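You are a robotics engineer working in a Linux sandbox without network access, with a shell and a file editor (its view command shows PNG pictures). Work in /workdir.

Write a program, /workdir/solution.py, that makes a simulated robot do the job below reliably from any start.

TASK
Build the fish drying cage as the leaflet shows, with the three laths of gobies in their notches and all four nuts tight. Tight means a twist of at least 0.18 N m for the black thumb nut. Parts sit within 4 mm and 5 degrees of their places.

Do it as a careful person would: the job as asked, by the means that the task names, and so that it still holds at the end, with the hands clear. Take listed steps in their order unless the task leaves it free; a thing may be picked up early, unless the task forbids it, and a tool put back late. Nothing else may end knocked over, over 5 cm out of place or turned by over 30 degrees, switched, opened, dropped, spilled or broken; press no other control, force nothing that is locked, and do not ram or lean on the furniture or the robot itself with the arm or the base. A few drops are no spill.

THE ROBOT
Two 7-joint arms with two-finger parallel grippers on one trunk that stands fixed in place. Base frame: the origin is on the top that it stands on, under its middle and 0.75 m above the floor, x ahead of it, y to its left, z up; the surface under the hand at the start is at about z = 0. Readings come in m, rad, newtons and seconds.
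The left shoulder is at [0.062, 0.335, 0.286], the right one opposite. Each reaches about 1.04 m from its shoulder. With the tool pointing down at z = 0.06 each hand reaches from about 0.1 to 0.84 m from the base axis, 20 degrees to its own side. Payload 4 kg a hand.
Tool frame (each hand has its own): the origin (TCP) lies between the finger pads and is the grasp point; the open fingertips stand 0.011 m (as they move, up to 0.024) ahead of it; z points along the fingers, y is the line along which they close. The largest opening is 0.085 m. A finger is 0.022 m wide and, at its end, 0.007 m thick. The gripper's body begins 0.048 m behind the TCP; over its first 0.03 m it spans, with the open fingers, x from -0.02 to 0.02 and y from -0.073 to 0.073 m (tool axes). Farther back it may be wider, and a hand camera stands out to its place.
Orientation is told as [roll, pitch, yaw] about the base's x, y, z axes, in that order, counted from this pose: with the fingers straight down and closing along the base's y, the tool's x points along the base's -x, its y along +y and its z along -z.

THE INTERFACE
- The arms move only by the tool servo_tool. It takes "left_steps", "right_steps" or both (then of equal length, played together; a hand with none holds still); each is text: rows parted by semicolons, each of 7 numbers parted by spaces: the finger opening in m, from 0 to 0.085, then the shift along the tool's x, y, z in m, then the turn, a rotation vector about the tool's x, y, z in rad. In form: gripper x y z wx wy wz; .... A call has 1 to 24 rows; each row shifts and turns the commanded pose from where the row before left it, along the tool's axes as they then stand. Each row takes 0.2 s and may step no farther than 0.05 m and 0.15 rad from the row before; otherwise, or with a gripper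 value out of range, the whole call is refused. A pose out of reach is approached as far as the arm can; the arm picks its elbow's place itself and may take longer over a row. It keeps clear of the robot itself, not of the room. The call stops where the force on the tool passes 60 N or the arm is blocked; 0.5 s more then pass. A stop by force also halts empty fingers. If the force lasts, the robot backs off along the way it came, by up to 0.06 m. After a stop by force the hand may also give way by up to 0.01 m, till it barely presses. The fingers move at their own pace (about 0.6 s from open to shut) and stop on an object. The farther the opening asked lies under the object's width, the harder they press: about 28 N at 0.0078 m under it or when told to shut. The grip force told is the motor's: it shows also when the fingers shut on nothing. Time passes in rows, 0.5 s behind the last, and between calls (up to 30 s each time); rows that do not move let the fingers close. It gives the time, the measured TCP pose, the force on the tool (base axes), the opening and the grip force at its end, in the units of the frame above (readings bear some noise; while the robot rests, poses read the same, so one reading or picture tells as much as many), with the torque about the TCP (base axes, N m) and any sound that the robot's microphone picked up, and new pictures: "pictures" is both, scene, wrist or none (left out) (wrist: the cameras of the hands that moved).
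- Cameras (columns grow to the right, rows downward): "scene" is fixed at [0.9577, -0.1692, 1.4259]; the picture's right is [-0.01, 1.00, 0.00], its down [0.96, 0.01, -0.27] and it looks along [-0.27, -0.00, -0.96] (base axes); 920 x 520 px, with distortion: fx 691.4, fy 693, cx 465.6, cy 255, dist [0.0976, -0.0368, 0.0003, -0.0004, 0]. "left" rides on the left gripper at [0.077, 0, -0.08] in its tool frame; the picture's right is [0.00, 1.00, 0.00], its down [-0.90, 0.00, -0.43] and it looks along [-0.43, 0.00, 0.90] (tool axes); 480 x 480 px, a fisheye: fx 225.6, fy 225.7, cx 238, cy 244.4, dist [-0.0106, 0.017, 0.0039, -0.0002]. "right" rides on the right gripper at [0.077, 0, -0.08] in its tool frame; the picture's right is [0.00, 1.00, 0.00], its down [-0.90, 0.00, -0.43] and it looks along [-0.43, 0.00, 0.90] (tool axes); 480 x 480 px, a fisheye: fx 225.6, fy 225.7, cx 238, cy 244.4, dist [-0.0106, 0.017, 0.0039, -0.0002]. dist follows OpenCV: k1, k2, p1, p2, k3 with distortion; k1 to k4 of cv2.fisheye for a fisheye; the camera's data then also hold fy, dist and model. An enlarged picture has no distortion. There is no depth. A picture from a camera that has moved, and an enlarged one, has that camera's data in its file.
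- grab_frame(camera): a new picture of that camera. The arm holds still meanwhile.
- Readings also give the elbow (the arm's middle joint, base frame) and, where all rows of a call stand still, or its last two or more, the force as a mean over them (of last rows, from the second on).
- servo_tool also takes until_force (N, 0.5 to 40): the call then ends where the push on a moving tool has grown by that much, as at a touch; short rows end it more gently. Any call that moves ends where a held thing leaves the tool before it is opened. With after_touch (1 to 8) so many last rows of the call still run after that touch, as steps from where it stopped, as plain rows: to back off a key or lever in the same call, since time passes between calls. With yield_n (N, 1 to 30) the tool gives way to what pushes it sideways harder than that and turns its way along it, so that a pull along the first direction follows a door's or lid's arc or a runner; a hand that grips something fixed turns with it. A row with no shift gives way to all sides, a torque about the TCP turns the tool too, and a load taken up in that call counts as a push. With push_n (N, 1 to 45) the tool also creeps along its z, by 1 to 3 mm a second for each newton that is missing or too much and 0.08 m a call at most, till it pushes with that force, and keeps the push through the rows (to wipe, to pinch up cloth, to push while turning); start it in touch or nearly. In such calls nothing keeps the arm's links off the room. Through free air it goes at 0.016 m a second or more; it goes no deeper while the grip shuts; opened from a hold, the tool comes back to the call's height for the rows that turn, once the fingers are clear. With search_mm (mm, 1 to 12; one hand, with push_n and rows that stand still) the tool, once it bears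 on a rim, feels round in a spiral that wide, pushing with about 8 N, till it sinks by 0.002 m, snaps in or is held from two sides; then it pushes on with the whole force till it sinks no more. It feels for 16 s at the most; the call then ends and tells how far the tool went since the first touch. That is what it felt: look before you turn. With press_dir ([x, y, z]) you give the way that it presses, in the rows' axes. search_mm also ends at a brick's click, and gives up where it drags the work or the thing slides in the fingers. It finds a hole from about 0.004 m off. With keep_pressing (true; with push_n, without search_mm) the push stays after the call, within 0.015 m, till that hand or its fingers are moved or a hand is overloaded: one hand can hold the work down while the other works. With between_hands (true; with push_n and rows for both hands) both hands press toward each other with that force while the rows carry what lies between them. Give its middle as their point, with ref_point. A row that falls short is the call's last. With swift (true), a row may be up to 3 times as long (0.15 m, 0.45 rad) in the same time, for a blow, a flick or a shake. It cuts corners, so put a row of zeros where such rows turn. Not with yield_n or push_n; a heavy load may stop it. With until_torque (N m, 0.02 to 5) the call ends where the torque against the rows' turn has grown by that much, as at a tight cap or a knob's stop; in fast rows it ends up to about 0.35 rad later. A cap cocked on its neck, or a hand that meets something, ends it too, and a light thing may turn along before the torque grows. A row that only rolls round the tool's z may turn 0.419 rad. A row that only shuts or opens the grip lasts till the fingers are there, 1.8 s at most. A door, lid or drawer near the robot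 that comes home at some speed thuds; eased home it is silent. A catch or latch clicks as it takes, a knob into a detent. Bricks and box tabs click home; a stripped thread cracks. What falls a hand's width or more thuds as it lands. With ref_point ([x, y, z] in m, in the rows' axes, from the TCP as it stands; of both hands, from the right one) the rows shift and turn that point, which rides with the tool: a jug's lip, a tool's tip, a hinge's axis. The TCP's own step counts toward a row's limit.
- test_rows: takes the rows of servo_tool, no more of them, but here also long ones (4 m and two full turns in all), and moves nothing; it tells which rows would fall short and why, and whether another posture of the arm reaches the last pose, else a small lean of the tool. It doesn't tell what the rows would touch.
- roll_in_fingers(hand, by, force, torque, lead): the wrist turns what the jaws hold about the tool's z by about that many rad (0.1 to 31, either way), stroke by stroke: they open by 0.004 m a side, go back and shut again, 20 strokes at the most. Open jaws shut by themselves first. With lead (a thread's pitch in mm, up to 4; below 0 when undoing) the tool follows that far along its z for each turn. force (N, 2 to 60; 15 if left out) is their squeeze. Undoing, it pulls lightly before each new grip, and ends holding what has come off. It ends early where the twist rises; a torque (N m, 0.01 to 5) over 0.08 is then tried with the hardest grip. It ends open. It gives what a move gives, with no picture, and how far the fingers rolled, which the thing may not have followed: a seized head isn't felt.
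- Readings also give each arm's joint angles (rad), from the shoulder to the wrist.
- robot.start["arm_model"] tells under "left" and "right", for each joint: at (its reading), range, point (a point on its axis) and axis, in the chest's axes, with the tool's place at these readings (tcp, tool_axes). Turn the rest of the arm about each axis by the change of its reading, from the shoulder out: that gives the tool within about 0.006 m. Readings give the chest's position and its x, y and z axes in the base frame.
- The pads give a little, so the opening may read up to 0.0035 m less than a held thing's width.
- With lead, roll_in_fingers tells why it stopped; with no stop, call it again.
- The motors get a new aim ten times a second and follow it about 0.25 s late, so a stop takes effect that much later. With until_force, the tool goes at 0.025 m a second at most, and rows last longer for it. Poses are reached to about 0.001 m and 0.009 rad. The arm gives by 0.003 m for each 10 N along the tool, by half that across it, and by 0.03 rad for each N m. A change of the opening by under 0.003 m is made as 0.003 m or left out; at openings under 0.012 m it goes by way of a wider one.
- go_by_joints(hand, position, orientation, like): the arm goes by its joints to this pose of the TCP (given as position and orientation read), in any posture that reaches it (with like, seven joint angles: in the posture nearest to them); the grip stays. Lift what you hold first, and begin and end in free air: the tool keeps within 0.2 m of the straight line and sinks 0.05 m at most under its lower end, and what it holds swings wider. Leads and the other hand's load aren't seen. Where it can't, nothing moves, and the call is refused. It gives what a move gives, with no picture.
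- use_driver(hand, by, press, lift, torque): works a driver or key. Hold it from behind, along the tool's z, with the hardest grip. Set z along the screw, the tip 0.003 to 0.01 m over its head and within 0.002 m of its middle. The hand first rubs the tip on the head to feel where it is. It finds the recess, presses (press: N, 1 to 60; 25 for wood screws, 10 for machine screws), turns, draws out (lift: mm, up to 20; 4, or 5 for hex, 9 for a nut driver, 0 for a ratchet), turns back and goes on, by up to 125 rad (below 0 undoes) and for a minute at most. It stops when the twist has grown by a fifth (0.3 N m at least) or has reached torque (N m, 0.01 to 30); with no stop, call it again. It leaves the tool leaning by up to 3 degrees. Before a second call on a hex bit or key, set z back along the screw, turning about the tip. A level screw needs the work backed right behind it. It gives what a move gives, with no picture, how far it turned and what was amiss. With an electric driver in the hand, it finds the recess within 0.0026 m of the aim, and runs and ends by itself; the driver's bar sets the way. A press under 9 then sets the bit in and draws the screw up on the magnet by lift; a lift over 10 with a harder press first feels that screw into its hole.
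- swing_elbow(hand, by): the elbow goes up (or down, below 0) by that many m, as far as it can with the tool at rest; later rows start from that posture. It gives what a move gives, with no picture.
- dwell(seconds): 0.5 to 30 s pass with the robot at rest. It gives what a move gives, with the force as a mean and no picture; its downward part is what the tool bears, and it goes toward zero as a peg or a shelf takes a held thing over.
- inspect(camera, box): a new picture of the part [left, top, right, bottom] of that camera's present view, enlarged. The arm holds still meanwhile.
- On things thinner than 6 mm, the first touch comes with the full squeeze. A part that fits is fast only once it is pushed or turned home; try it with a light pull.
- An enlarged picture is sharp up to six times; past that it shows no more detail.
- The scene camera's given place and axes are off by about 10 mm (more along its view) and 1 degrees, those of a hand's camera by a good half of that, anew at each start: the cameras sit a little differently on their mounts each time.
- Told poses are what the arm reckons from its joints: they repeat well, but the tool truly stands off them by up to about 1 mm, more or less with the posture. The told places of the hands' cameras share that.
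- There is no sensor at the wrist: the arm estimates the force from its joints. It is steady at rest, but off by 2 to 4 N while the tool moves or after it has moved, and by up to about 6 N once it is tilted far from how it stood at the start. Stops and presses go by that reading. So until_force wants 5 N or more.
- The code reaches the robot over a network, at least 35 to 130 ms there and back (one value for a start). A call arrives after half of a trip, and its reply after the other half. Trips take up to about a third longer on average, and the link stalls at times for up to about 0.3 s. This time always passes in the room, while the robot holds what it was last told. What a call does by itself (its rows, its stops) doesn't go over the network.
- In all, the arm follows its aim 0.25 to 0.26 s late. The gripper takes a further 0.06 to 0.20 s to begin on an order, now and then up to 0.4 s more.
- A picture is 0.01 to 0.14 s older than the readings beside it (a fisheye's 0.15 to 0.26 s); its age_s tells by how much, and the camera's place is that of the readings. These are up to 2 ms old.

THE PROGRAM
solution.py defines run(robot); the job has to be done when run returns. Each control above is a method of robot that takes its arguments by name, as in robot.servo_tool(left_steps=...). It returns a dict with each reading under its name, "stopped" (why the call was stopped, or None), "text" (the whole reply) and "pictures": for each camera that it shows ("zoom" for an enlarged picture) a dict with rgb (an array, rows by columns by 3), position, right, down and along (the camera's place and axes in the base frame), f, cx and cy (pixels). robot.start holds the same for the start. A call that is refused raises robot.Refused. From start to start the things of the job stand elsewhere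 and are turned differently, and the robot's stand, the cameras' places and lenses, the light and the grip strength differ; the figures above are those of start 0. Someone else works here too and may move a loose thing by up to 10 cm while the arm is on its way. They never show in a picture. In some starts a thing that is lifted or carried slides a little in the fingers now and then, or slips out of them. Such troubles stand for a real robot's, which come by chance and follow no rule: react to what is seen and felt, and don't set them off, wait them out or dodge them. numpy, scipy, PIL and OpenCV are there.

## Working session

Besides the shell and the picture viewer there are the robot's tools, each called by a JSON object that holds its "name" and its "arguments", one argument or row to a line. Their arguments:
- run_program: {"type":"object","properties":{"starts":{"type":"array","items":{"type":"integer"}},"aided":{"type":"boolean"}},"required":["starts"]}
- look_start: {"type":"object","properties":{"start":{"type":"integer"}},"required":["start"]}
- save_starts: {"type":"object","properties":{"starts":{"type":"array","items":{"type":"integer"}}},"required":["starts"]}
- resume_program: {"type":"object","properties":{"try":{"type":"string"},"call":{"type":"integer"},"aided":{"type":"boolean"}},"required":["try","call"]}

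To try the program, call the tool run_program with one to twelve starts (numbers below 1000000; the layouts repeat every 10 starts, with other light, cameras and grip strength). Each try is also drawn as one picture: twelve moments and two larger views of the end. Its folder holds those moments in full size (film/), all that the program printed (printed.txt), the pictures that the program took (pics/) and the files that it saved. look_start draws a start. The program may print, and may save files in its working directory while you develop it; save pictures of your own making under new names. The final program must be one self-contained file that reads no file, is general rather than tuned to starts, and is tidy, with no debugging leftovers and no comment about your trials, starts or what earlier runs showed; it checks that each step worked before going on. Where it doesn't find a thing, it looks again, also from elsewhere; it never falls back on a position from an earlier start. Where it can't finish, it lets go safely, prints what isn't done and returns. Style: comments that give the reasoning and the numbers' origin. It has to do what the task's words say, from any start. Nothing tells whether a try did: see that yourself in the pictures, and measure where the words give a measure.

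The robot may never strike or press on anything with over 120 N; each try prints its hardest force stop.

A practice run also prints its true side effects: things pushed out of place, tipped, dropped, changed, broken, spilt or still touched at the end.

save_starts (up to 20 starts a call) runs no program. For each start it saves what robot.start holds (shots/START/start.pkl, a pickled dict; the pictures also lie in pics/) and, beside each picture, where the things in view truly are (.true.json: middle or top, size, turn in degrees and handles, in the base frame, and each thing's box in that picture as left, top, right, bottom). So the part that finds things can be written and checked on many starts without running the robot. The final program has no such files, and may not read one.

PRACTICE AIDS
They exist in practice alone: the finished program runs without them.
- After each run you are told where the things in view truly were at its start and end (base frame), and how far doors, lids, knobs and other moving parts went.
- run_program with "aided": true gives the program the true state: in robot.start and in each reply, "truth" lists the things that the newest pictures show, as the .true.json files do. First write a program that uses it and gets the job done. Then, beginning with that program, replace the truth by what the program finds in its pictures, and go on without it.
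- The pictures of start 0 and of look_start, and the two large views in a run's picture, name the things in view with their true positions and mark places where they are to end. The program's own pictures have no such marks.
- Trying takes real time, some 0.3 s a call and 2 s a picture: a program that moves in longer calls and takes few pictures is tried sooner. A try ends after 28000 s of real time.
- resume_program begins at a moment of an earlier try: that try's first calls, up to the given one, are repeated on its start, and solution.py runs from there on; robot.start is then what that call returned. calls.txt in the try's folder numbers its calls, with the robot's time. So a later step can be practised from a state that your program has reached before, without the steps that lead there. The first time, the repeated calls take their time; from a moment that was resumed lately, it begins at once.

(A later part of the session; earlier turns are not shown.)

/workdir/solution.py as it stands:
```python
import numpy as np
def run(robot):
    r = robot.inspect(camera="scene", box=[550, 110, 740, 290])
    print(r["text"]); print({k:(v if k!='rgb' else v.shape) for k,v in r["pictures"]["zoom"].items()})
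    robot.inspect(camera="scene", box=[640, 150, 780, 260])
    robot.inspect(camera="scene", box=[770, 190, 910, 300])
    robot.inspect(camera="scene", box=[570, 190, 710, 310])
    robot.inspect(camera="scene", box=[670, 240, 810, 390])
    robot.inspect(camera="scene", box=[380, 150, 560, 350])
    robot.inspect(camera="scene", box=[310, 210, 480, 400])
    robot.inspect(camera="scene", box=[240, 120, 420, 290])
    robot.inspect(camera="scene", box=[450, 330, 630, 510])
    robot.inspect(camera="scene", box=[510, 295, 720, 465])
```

View /workdir/runs/003_start6/film.png

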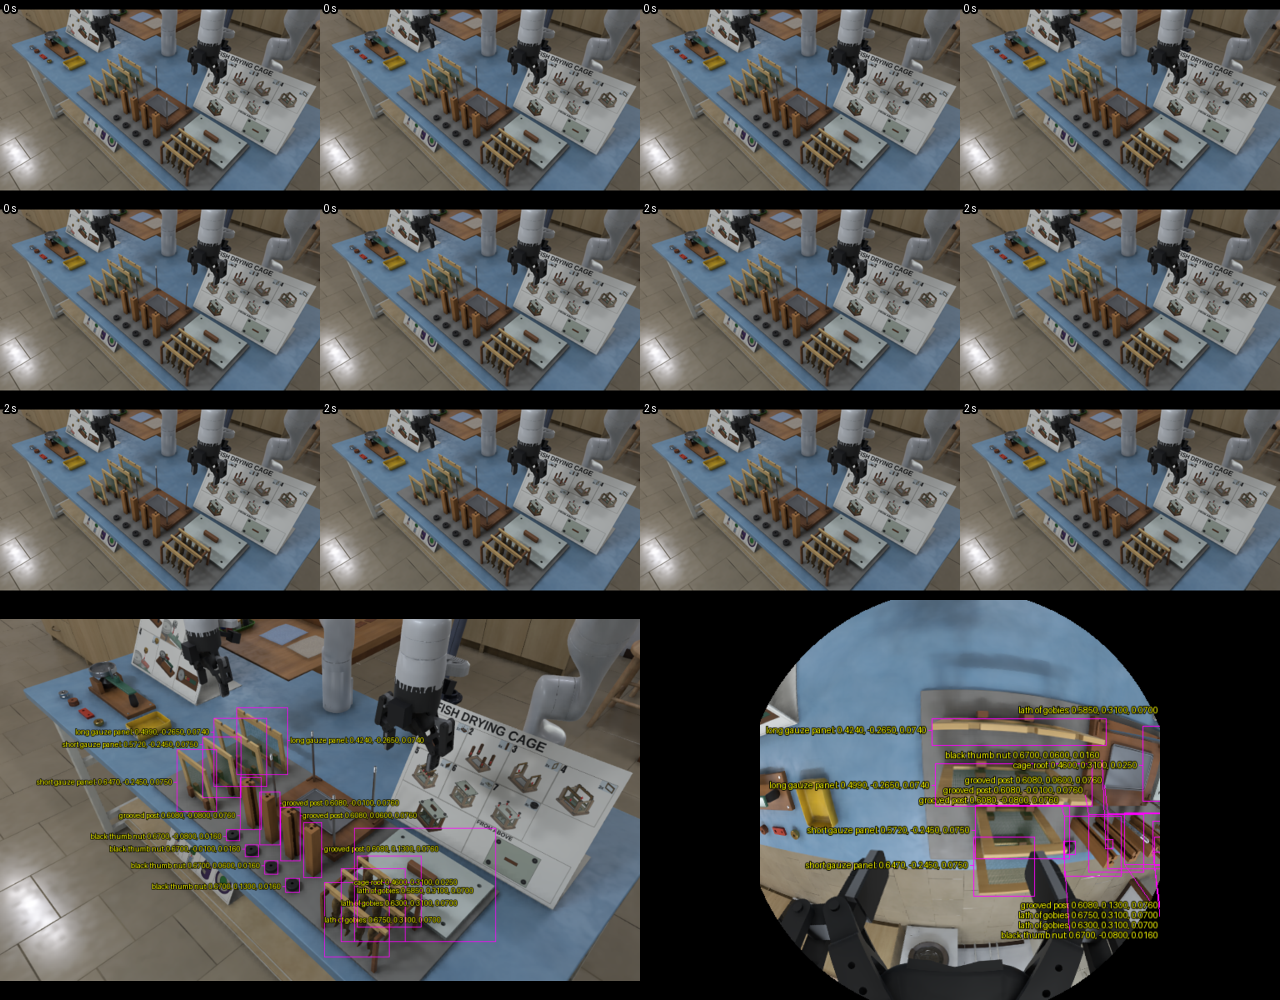

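View /workdir/runs/003_start6/pics/002_zoom.png

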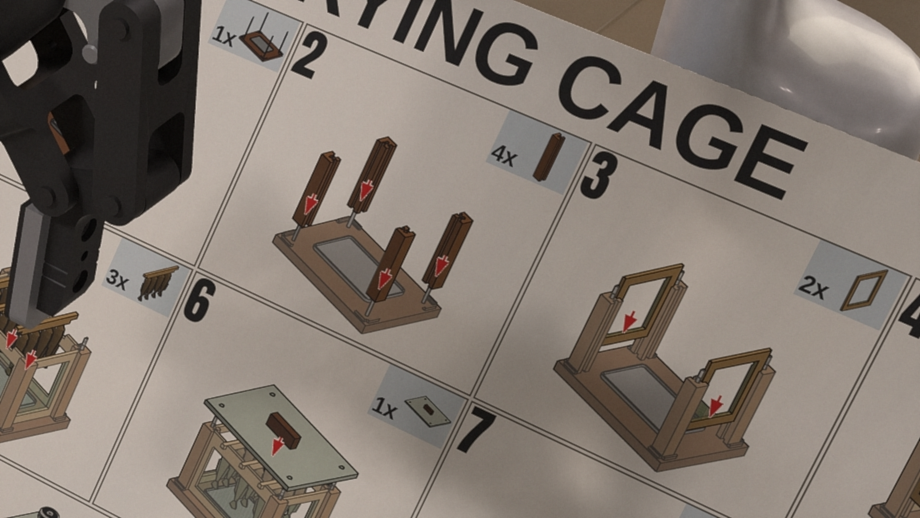

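View /workdir/runs/003_start6/pics/003_zoom.png

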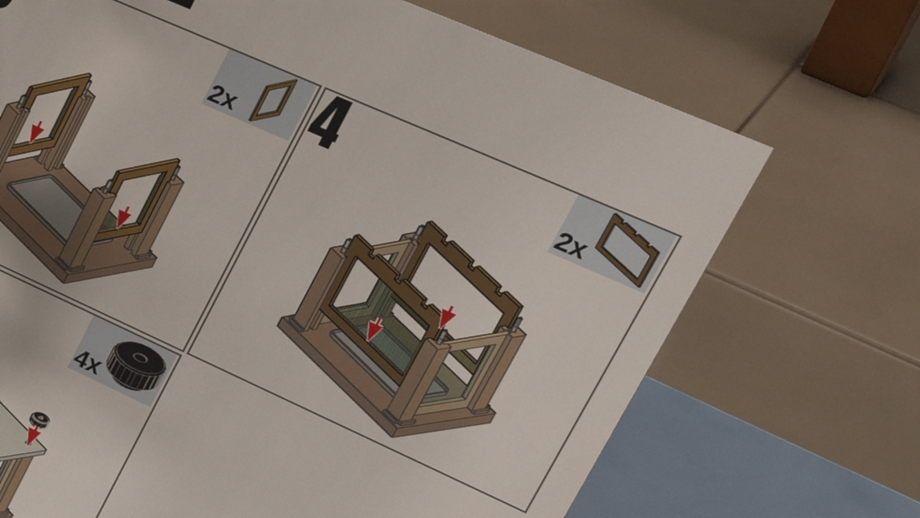

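View /workdir/runs/003_start6/pics/004_zoom.png

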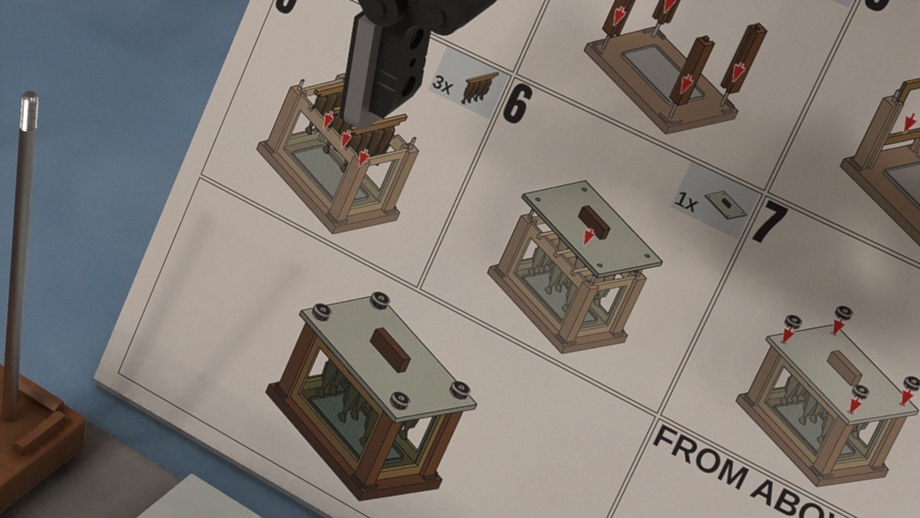

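View /workdir/runs/003_start6/pics/006_zoom.png

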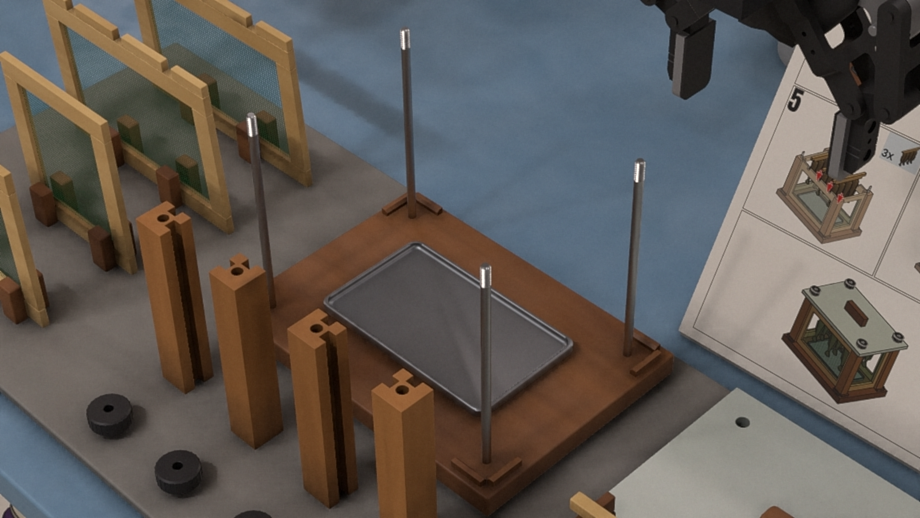

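View /workdir/runs/003_start6/pics/007_zoom.png

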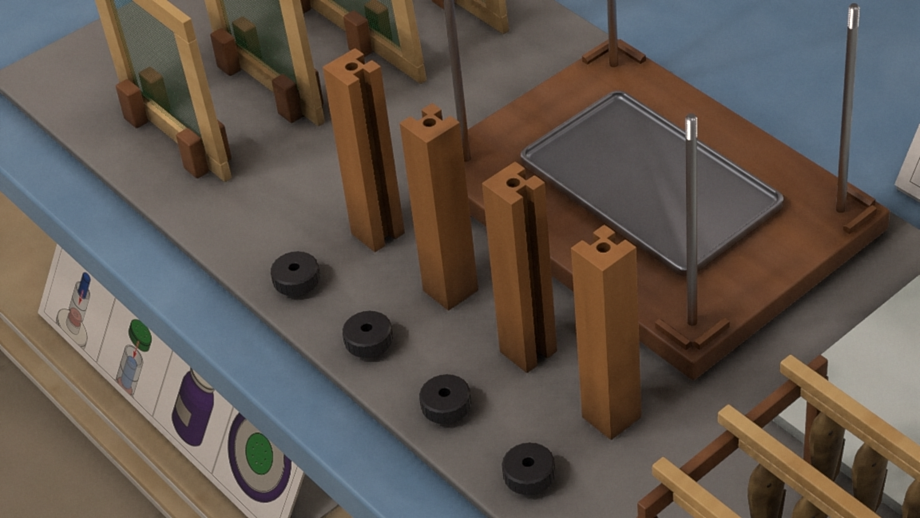

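View /workdir/runs/003_start6/pics/008_zoom.png

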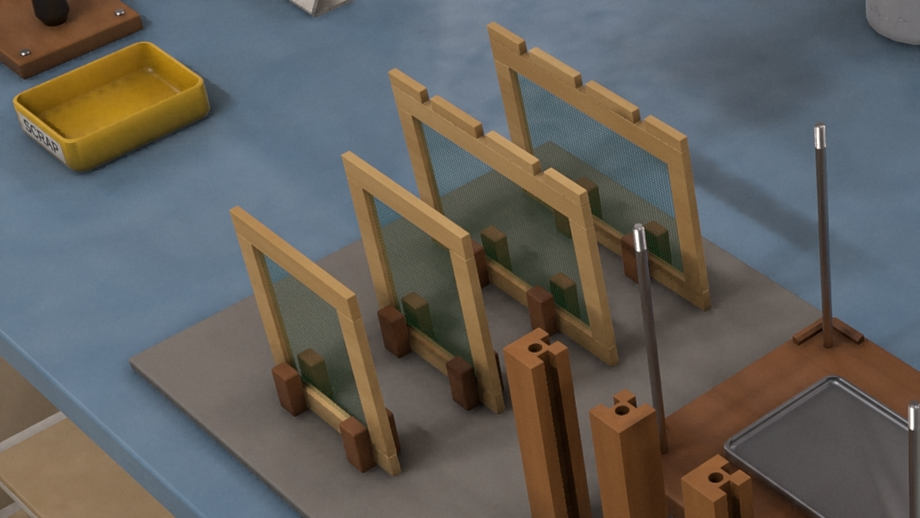

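View /workdir/runs/003_start6/pics/009_zoom.png

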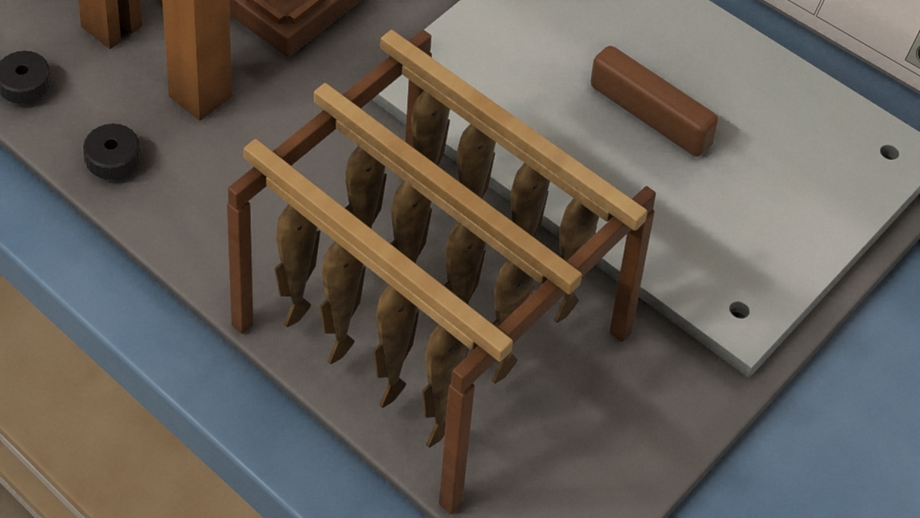

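```bash
mkdir -p /workdir/dev; cd /workdir; cat > dev/base0.py <<'EOF'
import numpy as np, pickle, time, os
from scipy.spatial.transform import Rotation as Rot
R0 = np.diag([-1.0, 1.0, -1.0])
def rotz(a): return Rot.from_rotvec([0,0,a]).as_matrix()
def roty(a): return Rot.from_rotvec([0,a,0]).as_matrix()
def rotx(a): return Rot.from_rotvec([a,0,0]).as_matrix()
def down(yaw, pitch=0.0): return rotz(yaw) @ roty(pitch) @ R0
def pose_of(r, h):
    return np.array(r[h+"_position"], float), Rot.from_euler("xyz", r[h+"_orientation"]).as_matrix() @ R0
class X:
    def __init__(s, robot):
        s.robot = robot; s.r = dict(robot.start); s.log=[("start",{},robot.start)]
        s.cmd = {h: pose_of(s.r, h) for h in ("left","right")}
        s.g = {h: 0.085 for h in ("left","right")}
    def call(s, name, **k):
        r = getattr(s.robot, name)(**k)
        s.r.update(r); s.log.append((name,k,r)); return r
    def rows(s, h, p, R, step=0.04, turn=0.14, n=None):
        p0, Ra = s.cmd[h]
        rv = Rot.from_matrix(Ra.T @ R).as_rotvec()
        n = n or max(1, int(np.ceil(max(np.linalg.norm(p-p0)/step, np.linalg.norm(rv)/turn))))
        out=[]; Rc=Ra
        for i in range(n):
            d = Rc.T @ ((p-p0)/n)
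            out.append("%.4f "%s.g[h] + " ".join("%.6f"%v for v in [*d, *(rv/n)]))
            Rc = Rc @ Rot.from_rotvec(rv/n).as_matrix()
        return out
    def move(s, h, p, R=None, g=None, step=0.04, quiet=False, **k):
        p=np.array(p,float); R = s.cmd[h][1] if R is None else R
        if g is not None: s.g[h]=g
        rows = s.rows(h,p,R,step)
        for i in range(0,len(rows),24):
            r = s.call("servo_tool", **{h+"_steps": "; ".join(rows[i:i+24])}, **k)
        s.cmd[h]=(p,R)
        pm,Rm = pose_of(r,h)
        if not quiet: print("move",h,np.round(p,4),"err mm",np.round((pm-p)*1e3,1),"mrad",np.round(Rot.from_matrix(Rm@R.T).as_rotvec()*1e3,1),"F",r[h+"_force"],"op",r[h+"_opening"],r[h+"_gripper_force"],"t",r["t"],r["stopped"])
        return r
    def save(s):
        pickle.dump(s.log, open("log.pkl","wb"))
EOF
cat dev/base0.py > solution.py; cat >> solution.py <<'EOF'
def run(robot):
    x = X(robot)
    print(os.getcwd(), [a for a in dir(robot) if not a.startswith('_')])
    t0=time.time()
    x.move("left",[0.5,0.25,0.32],down(0))
    r=x.move("right",[0.55,-0.175,0.30],down(0),pictures="wrist")
    print(r["text"]); print([k for k in r])
    r=x.call("dwell",seconds=1); print(r["text"])
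    r=x.call("inspect",camera="right",box=[120,120,360,360]); print(r["text"], r.keys(), r["pictures"]["zoom"]["rgb"].shape)
    r=x.call("inspect",camera="right",box=[0,0,480,480]); print(r["text"], r["pictures"]["zoom"]["rgb"].shape)
    r=x.call("inspect",camera="right",box=[300,100,380,180]); print(r["text"], r["pictures"]["zoom"]["rgb"].shape)
    r=x.call("inspect",camera="right",box=[100,100,380,180]); print(r["text"], r["pictures"]["zoom"]["rgb"].shape)
    print("real",time.time()-t0)
    # posts from above
    r=x.move("right",[0.66,-0.245,0.20],down(0),pictures="wrist")
    r=x.call("inspect",camera="right",box=[140,80,340,280])
    r=x.move("right",[0.685,-0.21,0.18],down(0),pictures="wrist")
    r=x.call("inspect",camera="right",box=[190,95,290,195])
    x.move("right",[0.685,-0.21,0.25],down(0))
    r=x.move("right",[0.47,-0.275,0.23],down(0),pictures="wrist")
    r=x.call("inspect",camera="right",box=[190,95,290,195])
    for k in range(4):
        p=x.cmd["right"][0]
        x.move("right",p+[0.0005,0,0])
    for k in range(4):
        p=x.cmd["right"][0]
        x.move("right",p+[0,-0.0005,0])
    x.move("right",[0.47,-0.275,0.3],down(0))
    x.move("right",[0.47,-0.275,0.3],down(1.57),pictures="wrist")
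    print(x.r["right_joint angles"])
    x.move("right",[0.47,-0.275,0.3],down(0))
    x.move("right",[0.47,-0.275,0.3],down(-1.57),pictures="wrist")
    print(x.r["right_joint angles"])
    print("real",time.time()-t0)
    x.save()
EOF
```

```text
(no output)
```

{"name": "run_program", "arguments": {
  "starts": [0],
  "aided": true
}}

```text
start 0: the program ran to its end; ended at 27 s after 26 calls; force stops 0; side effects: none; picture: runs/005_start0/film.png
truly, at the start (base frame, m): grooved post middle [0.608, -0.28, 0.076], turned 90.0 degrees; grooved post middle [0.608, -0.21, 0.076], turned 180.0 degrees; grooved post middle [0.608, -0.14, 0.076], turned 90.0 degrees; grooved post middle [0.608, -0.07, 0.076], turned 180.0 degrees; long gauze panel middle [0.423, -0.465, 0.074], turned 90.0 degrees; long gauze panel middle [0.498, -0.465, 0.074], turned 90.0 degrees; short gauze panel middle [0.572, -0.445, 0.075], turned 90.0 degrees; short gauze panel middle [0.647, -0.445, 0.075], turned 90.0 degrees; lath of gobies middle [0.675, 0.11, 0.07], turned 180.0 degrees; lath of gobies middle [0.63, 0.11, 0.07], turned 180.0 degrees; lath of gobies middle [0.585, 0.11, 0.07], turned 180.0 degrees; cage roof middle [0.46, 0.11, 0.025], turned 90.0 degrees; black thumb nut middle [0.67, -0.28, 0.016], turned 90.0 degrees; black thumb nut middle [0.67, -0.21, 0.016], turned 90.0 degrees; black thumb nut middle [0.67, -0.14, 0.016], turned 90.0 degrees; black thumb nut middle [0.67, -0.07, 0.016], turned 90.0 degrees
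truly, at the end (base frame, m): grooved post middle [0.608, -0.28, 0.076], turned 90.0 degrees; grooved post middle [0.608, -0.21, 0.076], turned 180.0 degrees; grooved post middle [0.608, -0.14, 0.076], turned 90.0 degrees; grooved post middle [0.608, -0.07, 0.076], turned 180.0 degrees; long gauze panel middle [0.423, -0.465, 0.074], turned 90.0 degrees; long gauze panel middle [0.498, -0.465, 0.074], turned 90.0 degrees; short gauze panel middle [0.572, -0.445, 0.075], turned 90.0 degrees; short gauze panel middle [0.647, -0.445, 0.075], turned 90.0 degrees; lath of gobies middle [0.675, 0.11, 0.07], turned 180.0 degrees; lath of gobies middle [0.63, 0.11, 0.07], turned 180.0 degrees; lath of gobies middle [0.585, 0.11, 0.07], turned 180.0 degrees; cage roof middle [0.46, 0.11, 0.025], turned 90.0 degrees; black thumb nut middle [0.67, -0.28, 0.016], turned 90.0 degrees; black thumb nut middle [0.67, -0.21, 0.016], turned 90.0 degrees; black thumb nut middle [0.67, -0.14, 0.016], turned 90.0 degrees; black thumb nut middle [0.67, -0.07, 0.016], turned 90.0 degrees
es: [[1.0, 0.0, 0.0], [0.0, 1.0, 0.0], [0.0, 0.0, 1.0]]
1.59 times; it has an f, cx and cy of its own dict_keys(['stopped', 'text', '1.59 times; it has an f, cx and cy of its own', 'truth', 'pictures']) (480, 480, 3)
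0.50 times; it has an f, cx and cy of its own (480, 480, 3)
3.64 times; it has an f, cx and cy of its own (480, 480, 3)
1.24 times; it has an f, cx and cy of its own (480, 480, 3)
real 7.979119777679443
move right [ 0.66  -0.245  0.2  ] err mm [ 1.6 -0.5 -0.4] mrad [0. 2. 0.] F [-0.8, -0.1, -1.2] op 0.0852 0.0 t 6.9 None
move right [ 0.685 -0.21   0.18 ] err mm [ 0.6  0.  -0.3] mrad [-4.  0. -2.] F [-0.2, 1.0, 0.3] op 0.0852 0.1 t 7.9 None
move right [ 0.685 -0.21   0.25 ] err mm [ 0.4 -0.1  0.6] mrad [-2. -2. -2.] F [-0.1, 0.0, -1.8] op 0.0852 0.1 t 8.9 None
move right [ 0.47  -0.275  0.23 ] err mm [ 1.2  0.1 -0.5] mrad [ 0.  0. -2.] F [1.4, 0.5, 0.0] op 0.0852 0.0 t 11.5 None
move right [ 0.4705 -0.275   0.23  ] err mm [0.8 0.  0.3] mrad [-0. -2. -2.] F [-0.4, -0.9, -1.1] op 0.0852 0.1 t 13.1 None
move right [ 0.471 -0.275  0.23 ] err mm [0.3 0.  0.2] mrad [ 0.  0. -2.] F [-0.5, -0.8, -1.2] op 0.0852 0.0 t 13.8 None
move right [ 0.4715 -0.275   0.23  ] err mm [0.9 0.  0.2] mrad [ 0.  0. -2.] F [-1.4, -0.1, 0.1] op 0.0852 0.0 t 14.6 None
move right [ 0.472 -0.275  0.23 ] err mm [0.3 0.1 0.2] mrad [ 0.  0. -2.] F [-1.5, -0.2, 0.1] op 0.0852 0.0 t 15.3 None
move right [ 0.472  -0.2755  0.23  ] err mm [0.3 0.6 0.2] mrad [-0. -2. -2.] F [-1.5, -0.2, 0.1] op 0.0852 0.0 t 16.0 None
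move right [ 0.472 -0.276  0.23 ] err mm [0.4 0.  0.1] mrad [ 0.  0. -2.] F [-1.4, 0.6, -0.8] op 0.0852 0.0 t 16.8 None
move right [ 0.472  -0.2765  0.23  ] err mm [0.4 0.6 0.2] mrad [-0. -2. -2.] F [-1.4, 0.6, -0.7] op 0.0852 0.0 t 17.5 None
move right [ 0.472 -0.277  0.23 ] err mm [0.2 0.1 0.2] mrad [ 0.  0. -2.] F [-1.5, 0.8, -1.1] op 0.0852 0.1 t 18.3 None
move right [ 0.47  -0.275  0.3  ] err mm [0.9 0.  0. ] mrad [-0. -4. -2.] F [-0.1, -0.3, -1.6] op 0.0852 0.0 t 19.2 None
move right [ 0.47  -0.275  0.3  ] err mm [ 0.8  0.  -0.2] mrad [-2. -2.  1.] F [-0.7, 1.2, -0.2] op 0.0852 0.0 t 22.3 None
[0.641, 0.297, 0.686, 1.588, -0.19, 1.323, -1.501]
move right [ 0.47  -0.275  0.3  ] err mm [ 0.5 -0.1 -0.1] mrad [-2. -3. -2.] F [-0.6, 0.2, 0.3] op 0.0852 0.1 t 25.2 None
move right [ 0.47  -0.275  0.3  ] err mm [-0.4 -1.  -1.4] mrad [ -4.1  -3.6 666. ] F [0.5, -0.1, -0.2] op 0.0852 0.1 t 27.4 None
[0.895, 1.114, 2.136, 1.607, -1.028, 2.047, -3.063]
real 31.992389917373657
```

```bash
cd /workdir; head -70 runs/005_start0/printed.txt; ls runs/005_start0 runs/005_start0/pics; cat runs/005_start0/pics/*zoom.json
```

```text
/workdir/runs/005_start0 ['Refused', 'start']
move left [0.5  0.25 0.32] err mm [-1.  -0.5 -0.4] mrad [-2. -2. -2.] F [-0.2, -1.6, 0.3] op 0.0852 0.0 t 1.8 None
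move right [ 0.55  -0.175  0.3  ] err mm [ 0.8  0.3 -0.5] mrad [-5.  0. -2.] F [-1.0, -0.6, -0.7] op 0.0852 0.1 t 3.5 None
t: 3.5
left_position: [0.4993, 0.249, 0.3194]
left_orientation: [0.0, 0.0, -0.002]
left_force: [-0.2, -1.6, 0.2]
left_moment: [0.28, -0.08, 0.11]
left_opening: 0.0852
left_gripper_force: 0.1
left_joint angles: [-0.112, 0.367, -0.429, 1.401, 0.152, 1.405, 2.824]
left_elbow: [0.2071, 0.3519, 0.6801]
right_position: [0.5508, -0.1747, 0.2995]
right_orientation: [-0.005, 0.0, -0.002]
right_force: [-1.0, -0.6, -0.7]
right_moment: [0.03, -0.14, 0.05]
right_opening: 0.0852
right_gripper_force: 0.1
right_joint angles: [0.812, 0.621, 0.967, 1.23, -0.496, 1.531, -3.067]
right_elbow: [0.2369, -0.1551, 0.6248]
right joints allow a turn about the tool's z of: [0.349, -6.283]
chest position: [0.0001, -0.0001, 0.2859]
chest axes: [[1.0, 0.0, 0.0], [0.0, 1.0, 0.0], [0.0, 0.0, 1.0]]
['stopped', 'text', 't', 'left_position', 'left_orientation', 'left_force', 'left_moment', 'left_opening', 'left_gripper_force', 'left_joint angles', 'left_elbow', 'right_position', 'right_orientation', 'right_force', 'right_moment', 'right_opening', 'right_gripper_force', 'right_joint angles', 'right_elbow', "right joints allow a turn about the tool's z of", 'chest position', 'chest axes', 'truth', 'pictures']
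t: 5.1
left_position: [0.4993, 0.2492, 0.3194]
left_orientation: [0.0, 0.0, -0.002]
left_force: [-0.1, -1.6, 0.4]
left_mean force: [-0.18, -1.6, 0.31]
left_moment: [0.28, -0.06, 0.11]
left_opening: 0.0852
left_gripper_force: 0.1
left_joint angles: [-0.112, 0.367, -0.429, 1.401, 0.152, 1.405, 2.826]
left_elbow: [0.2071, 0.3519, 0.6801]
right_position: [0.5503, -0.1749, 0.2996]
right_orientation: [0.0, -0.002, -0.002]
right_force: [-1.3, -0.7, -0.4]
right_mean force: [-1.37, -0.76, -0.42]
right_moment: [0.09, -0.19, 0.04]
right_opening: 0.0852
right_gripper_force: 0.1
right_joint angles: [0.812, 0.618, 0.967, 1.236, -0.497, 1.527, -3.063]
right_elbow: [0.237, -0.1559, 0.6258]
chest position: [0.0001, -0.0001, 0.2859]
chest axes: [[1.0, 0.0, 0.0], [0.0, 1.0, 0.0], [0.0, 0.0, 1.0]]
1.59 times; it has an f, cx and cy of its own dict_keys(['stopped', 'text', '1.59 times; it has an f, cx and cy of its own', 'truth', 'pictures']) (480, 480, 3)
0.50 times; it has an f, cx and cy of its own (480, 480, 3)
3.64 times; it has an f, cx and cy of its own (480, 480, 3)
1.24 times; it has an f, cx and cy of its own (480, 480, 3)
real 7.979119777679443
move right [ 0.66  -0.245  0.2  ] err mm [ 1.6 -0.5 -0.4] mrad [0. 2. 0.] F [-0.8, -0.1, -1.2] op 0.0852 0.0 t 6.9 None
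move right [ 0.685 -0.21   0.18 ] err mm [ 0.6  0.  -0.3] mrad [-4.  0. -2.] F [-0.2, 1.0, 0.3] op 0.0852 0.1 t 7.9 None
move right [ 0.685 -0.21   0.25 ] err mm [ 0.4 -0.1  0.6] mrad [-2. -2. -2.] F [-0.1, 0.0, -1.8] op 0.0852 0.1 t 8.9 None
move right [ 0.47  -0.275  0.23 ] err mm [ 1.2  0.1 -0.5] mrad [ 0.  0. -2.] F [1.4, 0.5, 0.0] op 0.0852 0.0 t 11.5 None
move right [ 0.4705 -0.275   0.23  ] err mm [0.8 0.  0.3] mrad [-0. -2. -2.] F [-0.4, -0.9, -1.1] op 0.0852 0.1 t 13.1 None
move right [ 0.471 -0.275  0.23 ] err mm [0.3 0.  0.2] mrad [ 0.  0. -2.] F [-0.5, -0.8, -1.2] op 0.0852 0.0 t 13.8 None
move right [ 0.4715 -0.275   0.23  ] err mm [0.9 0.  0.2] mrad [ 0.  0. -2.] F [-1.4, -0.1, 0.1] op 0.0852 0.0 t 14.6 None
move right [ 0.472 -0.275  0.23 ] err mm [0.3 0.1 0.2] mrad [ 0.  0. -2.] F [-1.5, -0.2, 0.1] op 0.0852 0.0 t 15.3 None
move right [ 0.472  -0.2755  0.23  ] err mm [0.3 0.6 0.2] mrad [-0. -2. -2.] F [-1.5, -0.2, 0.1] op 0.0852 0.0 t 16.0 None
move right [ 0.472 -0.276  0.23 ] err mm [0.4 0.  0.1] mrad [ 0.  0. -2.] F [-1.4, 0.6, -0.8] op 0.0852 0.0 t 16.8 None
move right [ 0.472  -0.2765  0.23  ] err mm [0.4 0.6 0.2] mrad [-0. -2. -2.] F [-1.4, 0.6, -0.7] op 0.0852 0.0 t 17.5 None
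move right [ 0.472 -0.277  0.23 ] err mm [0.2 0.1 0.2] mrad [ 0.  0. -2.] F [-1.5, 0.8, -1.1] op 0.0852 0.1 t 18.3 None
move right [ 0.47  -0.275  0.3  ] err mm [0.9 0.  0. ] mrad [-0. -4. -2.] F [-0.1, -0.3, -1.6] op 0.0852 0.0 t 19.2 None
move right [ 0.47  -0.275  0.3  ] err mm [ 0.8  0.  -0.2] mrad [-2. -2.  1.] F [-0.7, 1.2, -0.2] op 0.0852 0.0 t 22.3 None
[0.641, 0.297, 0.686, 1.588, -0.19, 1.323, -1.501]
move right [ 0.47  -0.275  0.3  ] err mm [ 0.5 -0.1 -0.1] mrad [-2. -3. -2.] F [-0.6, 0.2, 0.3] op 0.0852 0.1 t 25.2 None
move right [ 0.47  -0.275  0.3  ] err mm [-0.4 -1.  -1.4] mrad [ -4.1  -3.6 666. ] F [0.5, -0.1, -0.2] op 0.0852 0.1 t 27.4 None
[0.895, 1.114, 2.136, 1.607, -1.028, 2.047, -3.063]
real 31.992389917373657
runs/005_start0:
calls.txt
film
film.png
log.pkl
pics
printed.txt
solution.py

runs/005_start0/pics:
000_left.json
000_left.png
000_right.json
000_right.png
000_scene.json
000_scene.png
002_right.json
002_right.png
005_zoom.json
005_zoom.png
006_zoom.json
006_zoom.png
007_zoom.json
007_zoom.png
008_zoom.json
008_zoom.png
009_right.json
009_right.png
010_zoom.json
010_zoom.png
011_right.json
011_right.png
012_zoom.json
012_zoom.png
014_right.json
014_right.png
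016_zoom.json
016_zoom.png
027_right.json
027_right.png
030_right.json
030_right.png
{"position": [0.4735, -0.1745, 0.3796], "right": [0.0013, 1.0, -0.0012], "down": [0.9025, -0.0007, 0.4305], "along": [0.4305, -0.0016, -0.9025], "f": 359.5, "cx": 234.8, "cy": 250.8, "age_s": 0.16}{"position": [0.4735, -0.1744, 0.3796], "right": [0.0013, 1.0, -0.0012], "down": [0.9025, -0.0007, 0.4305], "along": [0.4305, -0.0016, -0.9025], "f": 111.9, "cx": 239.8, "cy": 239.8, "age_s": 0.187}{"position": [0.4735, -0.1744, 0.3796], "right": [0.0013, 1.0, -0.0012], "down": [0.9025, -0.0007, 0.4305], "along": [0.4305, -0.0015, -0.9026], "f": 821.0, "cx": -237.4, "cy": 727.5, "age_s": 0.18}{"position": [0.4735, -0.1744, 0.3796], "right": [0.0013, 1.0, -0.0012], "down": [0.9026, -0.0007, 0.4305], "along": [0.4305, -0.0016, -0.9026], "f": 280.5, "cx": 235.2, "cy": 405.3, "age_s": 0.173}{"position": [0.5847, -0.2455, 0.2792], "right": [0.0016, 1.0, -0.0006], "down": [0.9037, -0.0011, 0.4281], "along": [0.4281, -0.0013, -0.9037], "f": 405.2, "cx": 234.1, "cy": 403.0, "age_s": 0.159}{"position": [0.6088, -0.2095, 0.2595], "right": [0.0014, 1.0, -0.0028], "down": [0.9033, -0.0001, 0.429], "along": [0.429, -0.0031, -0.9033], "f": 834.9, "cx": 230.6, "cy": 665.6, "age_s": 0.178}{"position": [0.3943, -0.2743, 0.3091], "right": [0.0016, 1.0, -0.0007], "down": [0.9026, -0.0011, 0.4305], "along": [0.4305, -0.0013, -0.9026], "f": 834.9, "cx": 230.6, "cy": 665.6, "age_s": 0.179}
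```

```bash
cd /workdir; cat > dev/mont.py <<'EOF'
import sys
from PIL import Image, ImageDraw
def mont(files,out,cols=3,scale=1.0):
    ims=[Image.open(f).convert("RGB") for f in files]
    ims=[im.resize((int(im.width*scale),int(im.height*scale)),Image.LANCZOS) for im in ims]
    w=max(i.width for i in ims);h=max(i.height for i in ims)
    rows=(len(ims)+cols-1)//cols
    W=Image.new("RGB",(w*cols,h*rows))
    for k,(im,f) in enumerate(zip(ims,files)):
        ImageDraw.Draw(im).text((3,3),f.split("/")[-1],fill=(255,0,0))
        W.paste(im,((k%cols)*w,(k//cols)*h))
    W.save(out)
if __name__=="__main__":
    mont(sys.argv[4:],sys.argv[1],int(sys.argv[2]),float(sys.argv[3]))
EOF
cd runs/005_start0/pics; python3 ../../../dev/mont.py /tmp/a.png 3 1.3 002_right.png 005_zoom.png 007_zoom.png 009_right.png 010_zoom.png 011_right.png 012_zoom.png 014_right.png 016_zoom.png
```

```text
(no output)
```

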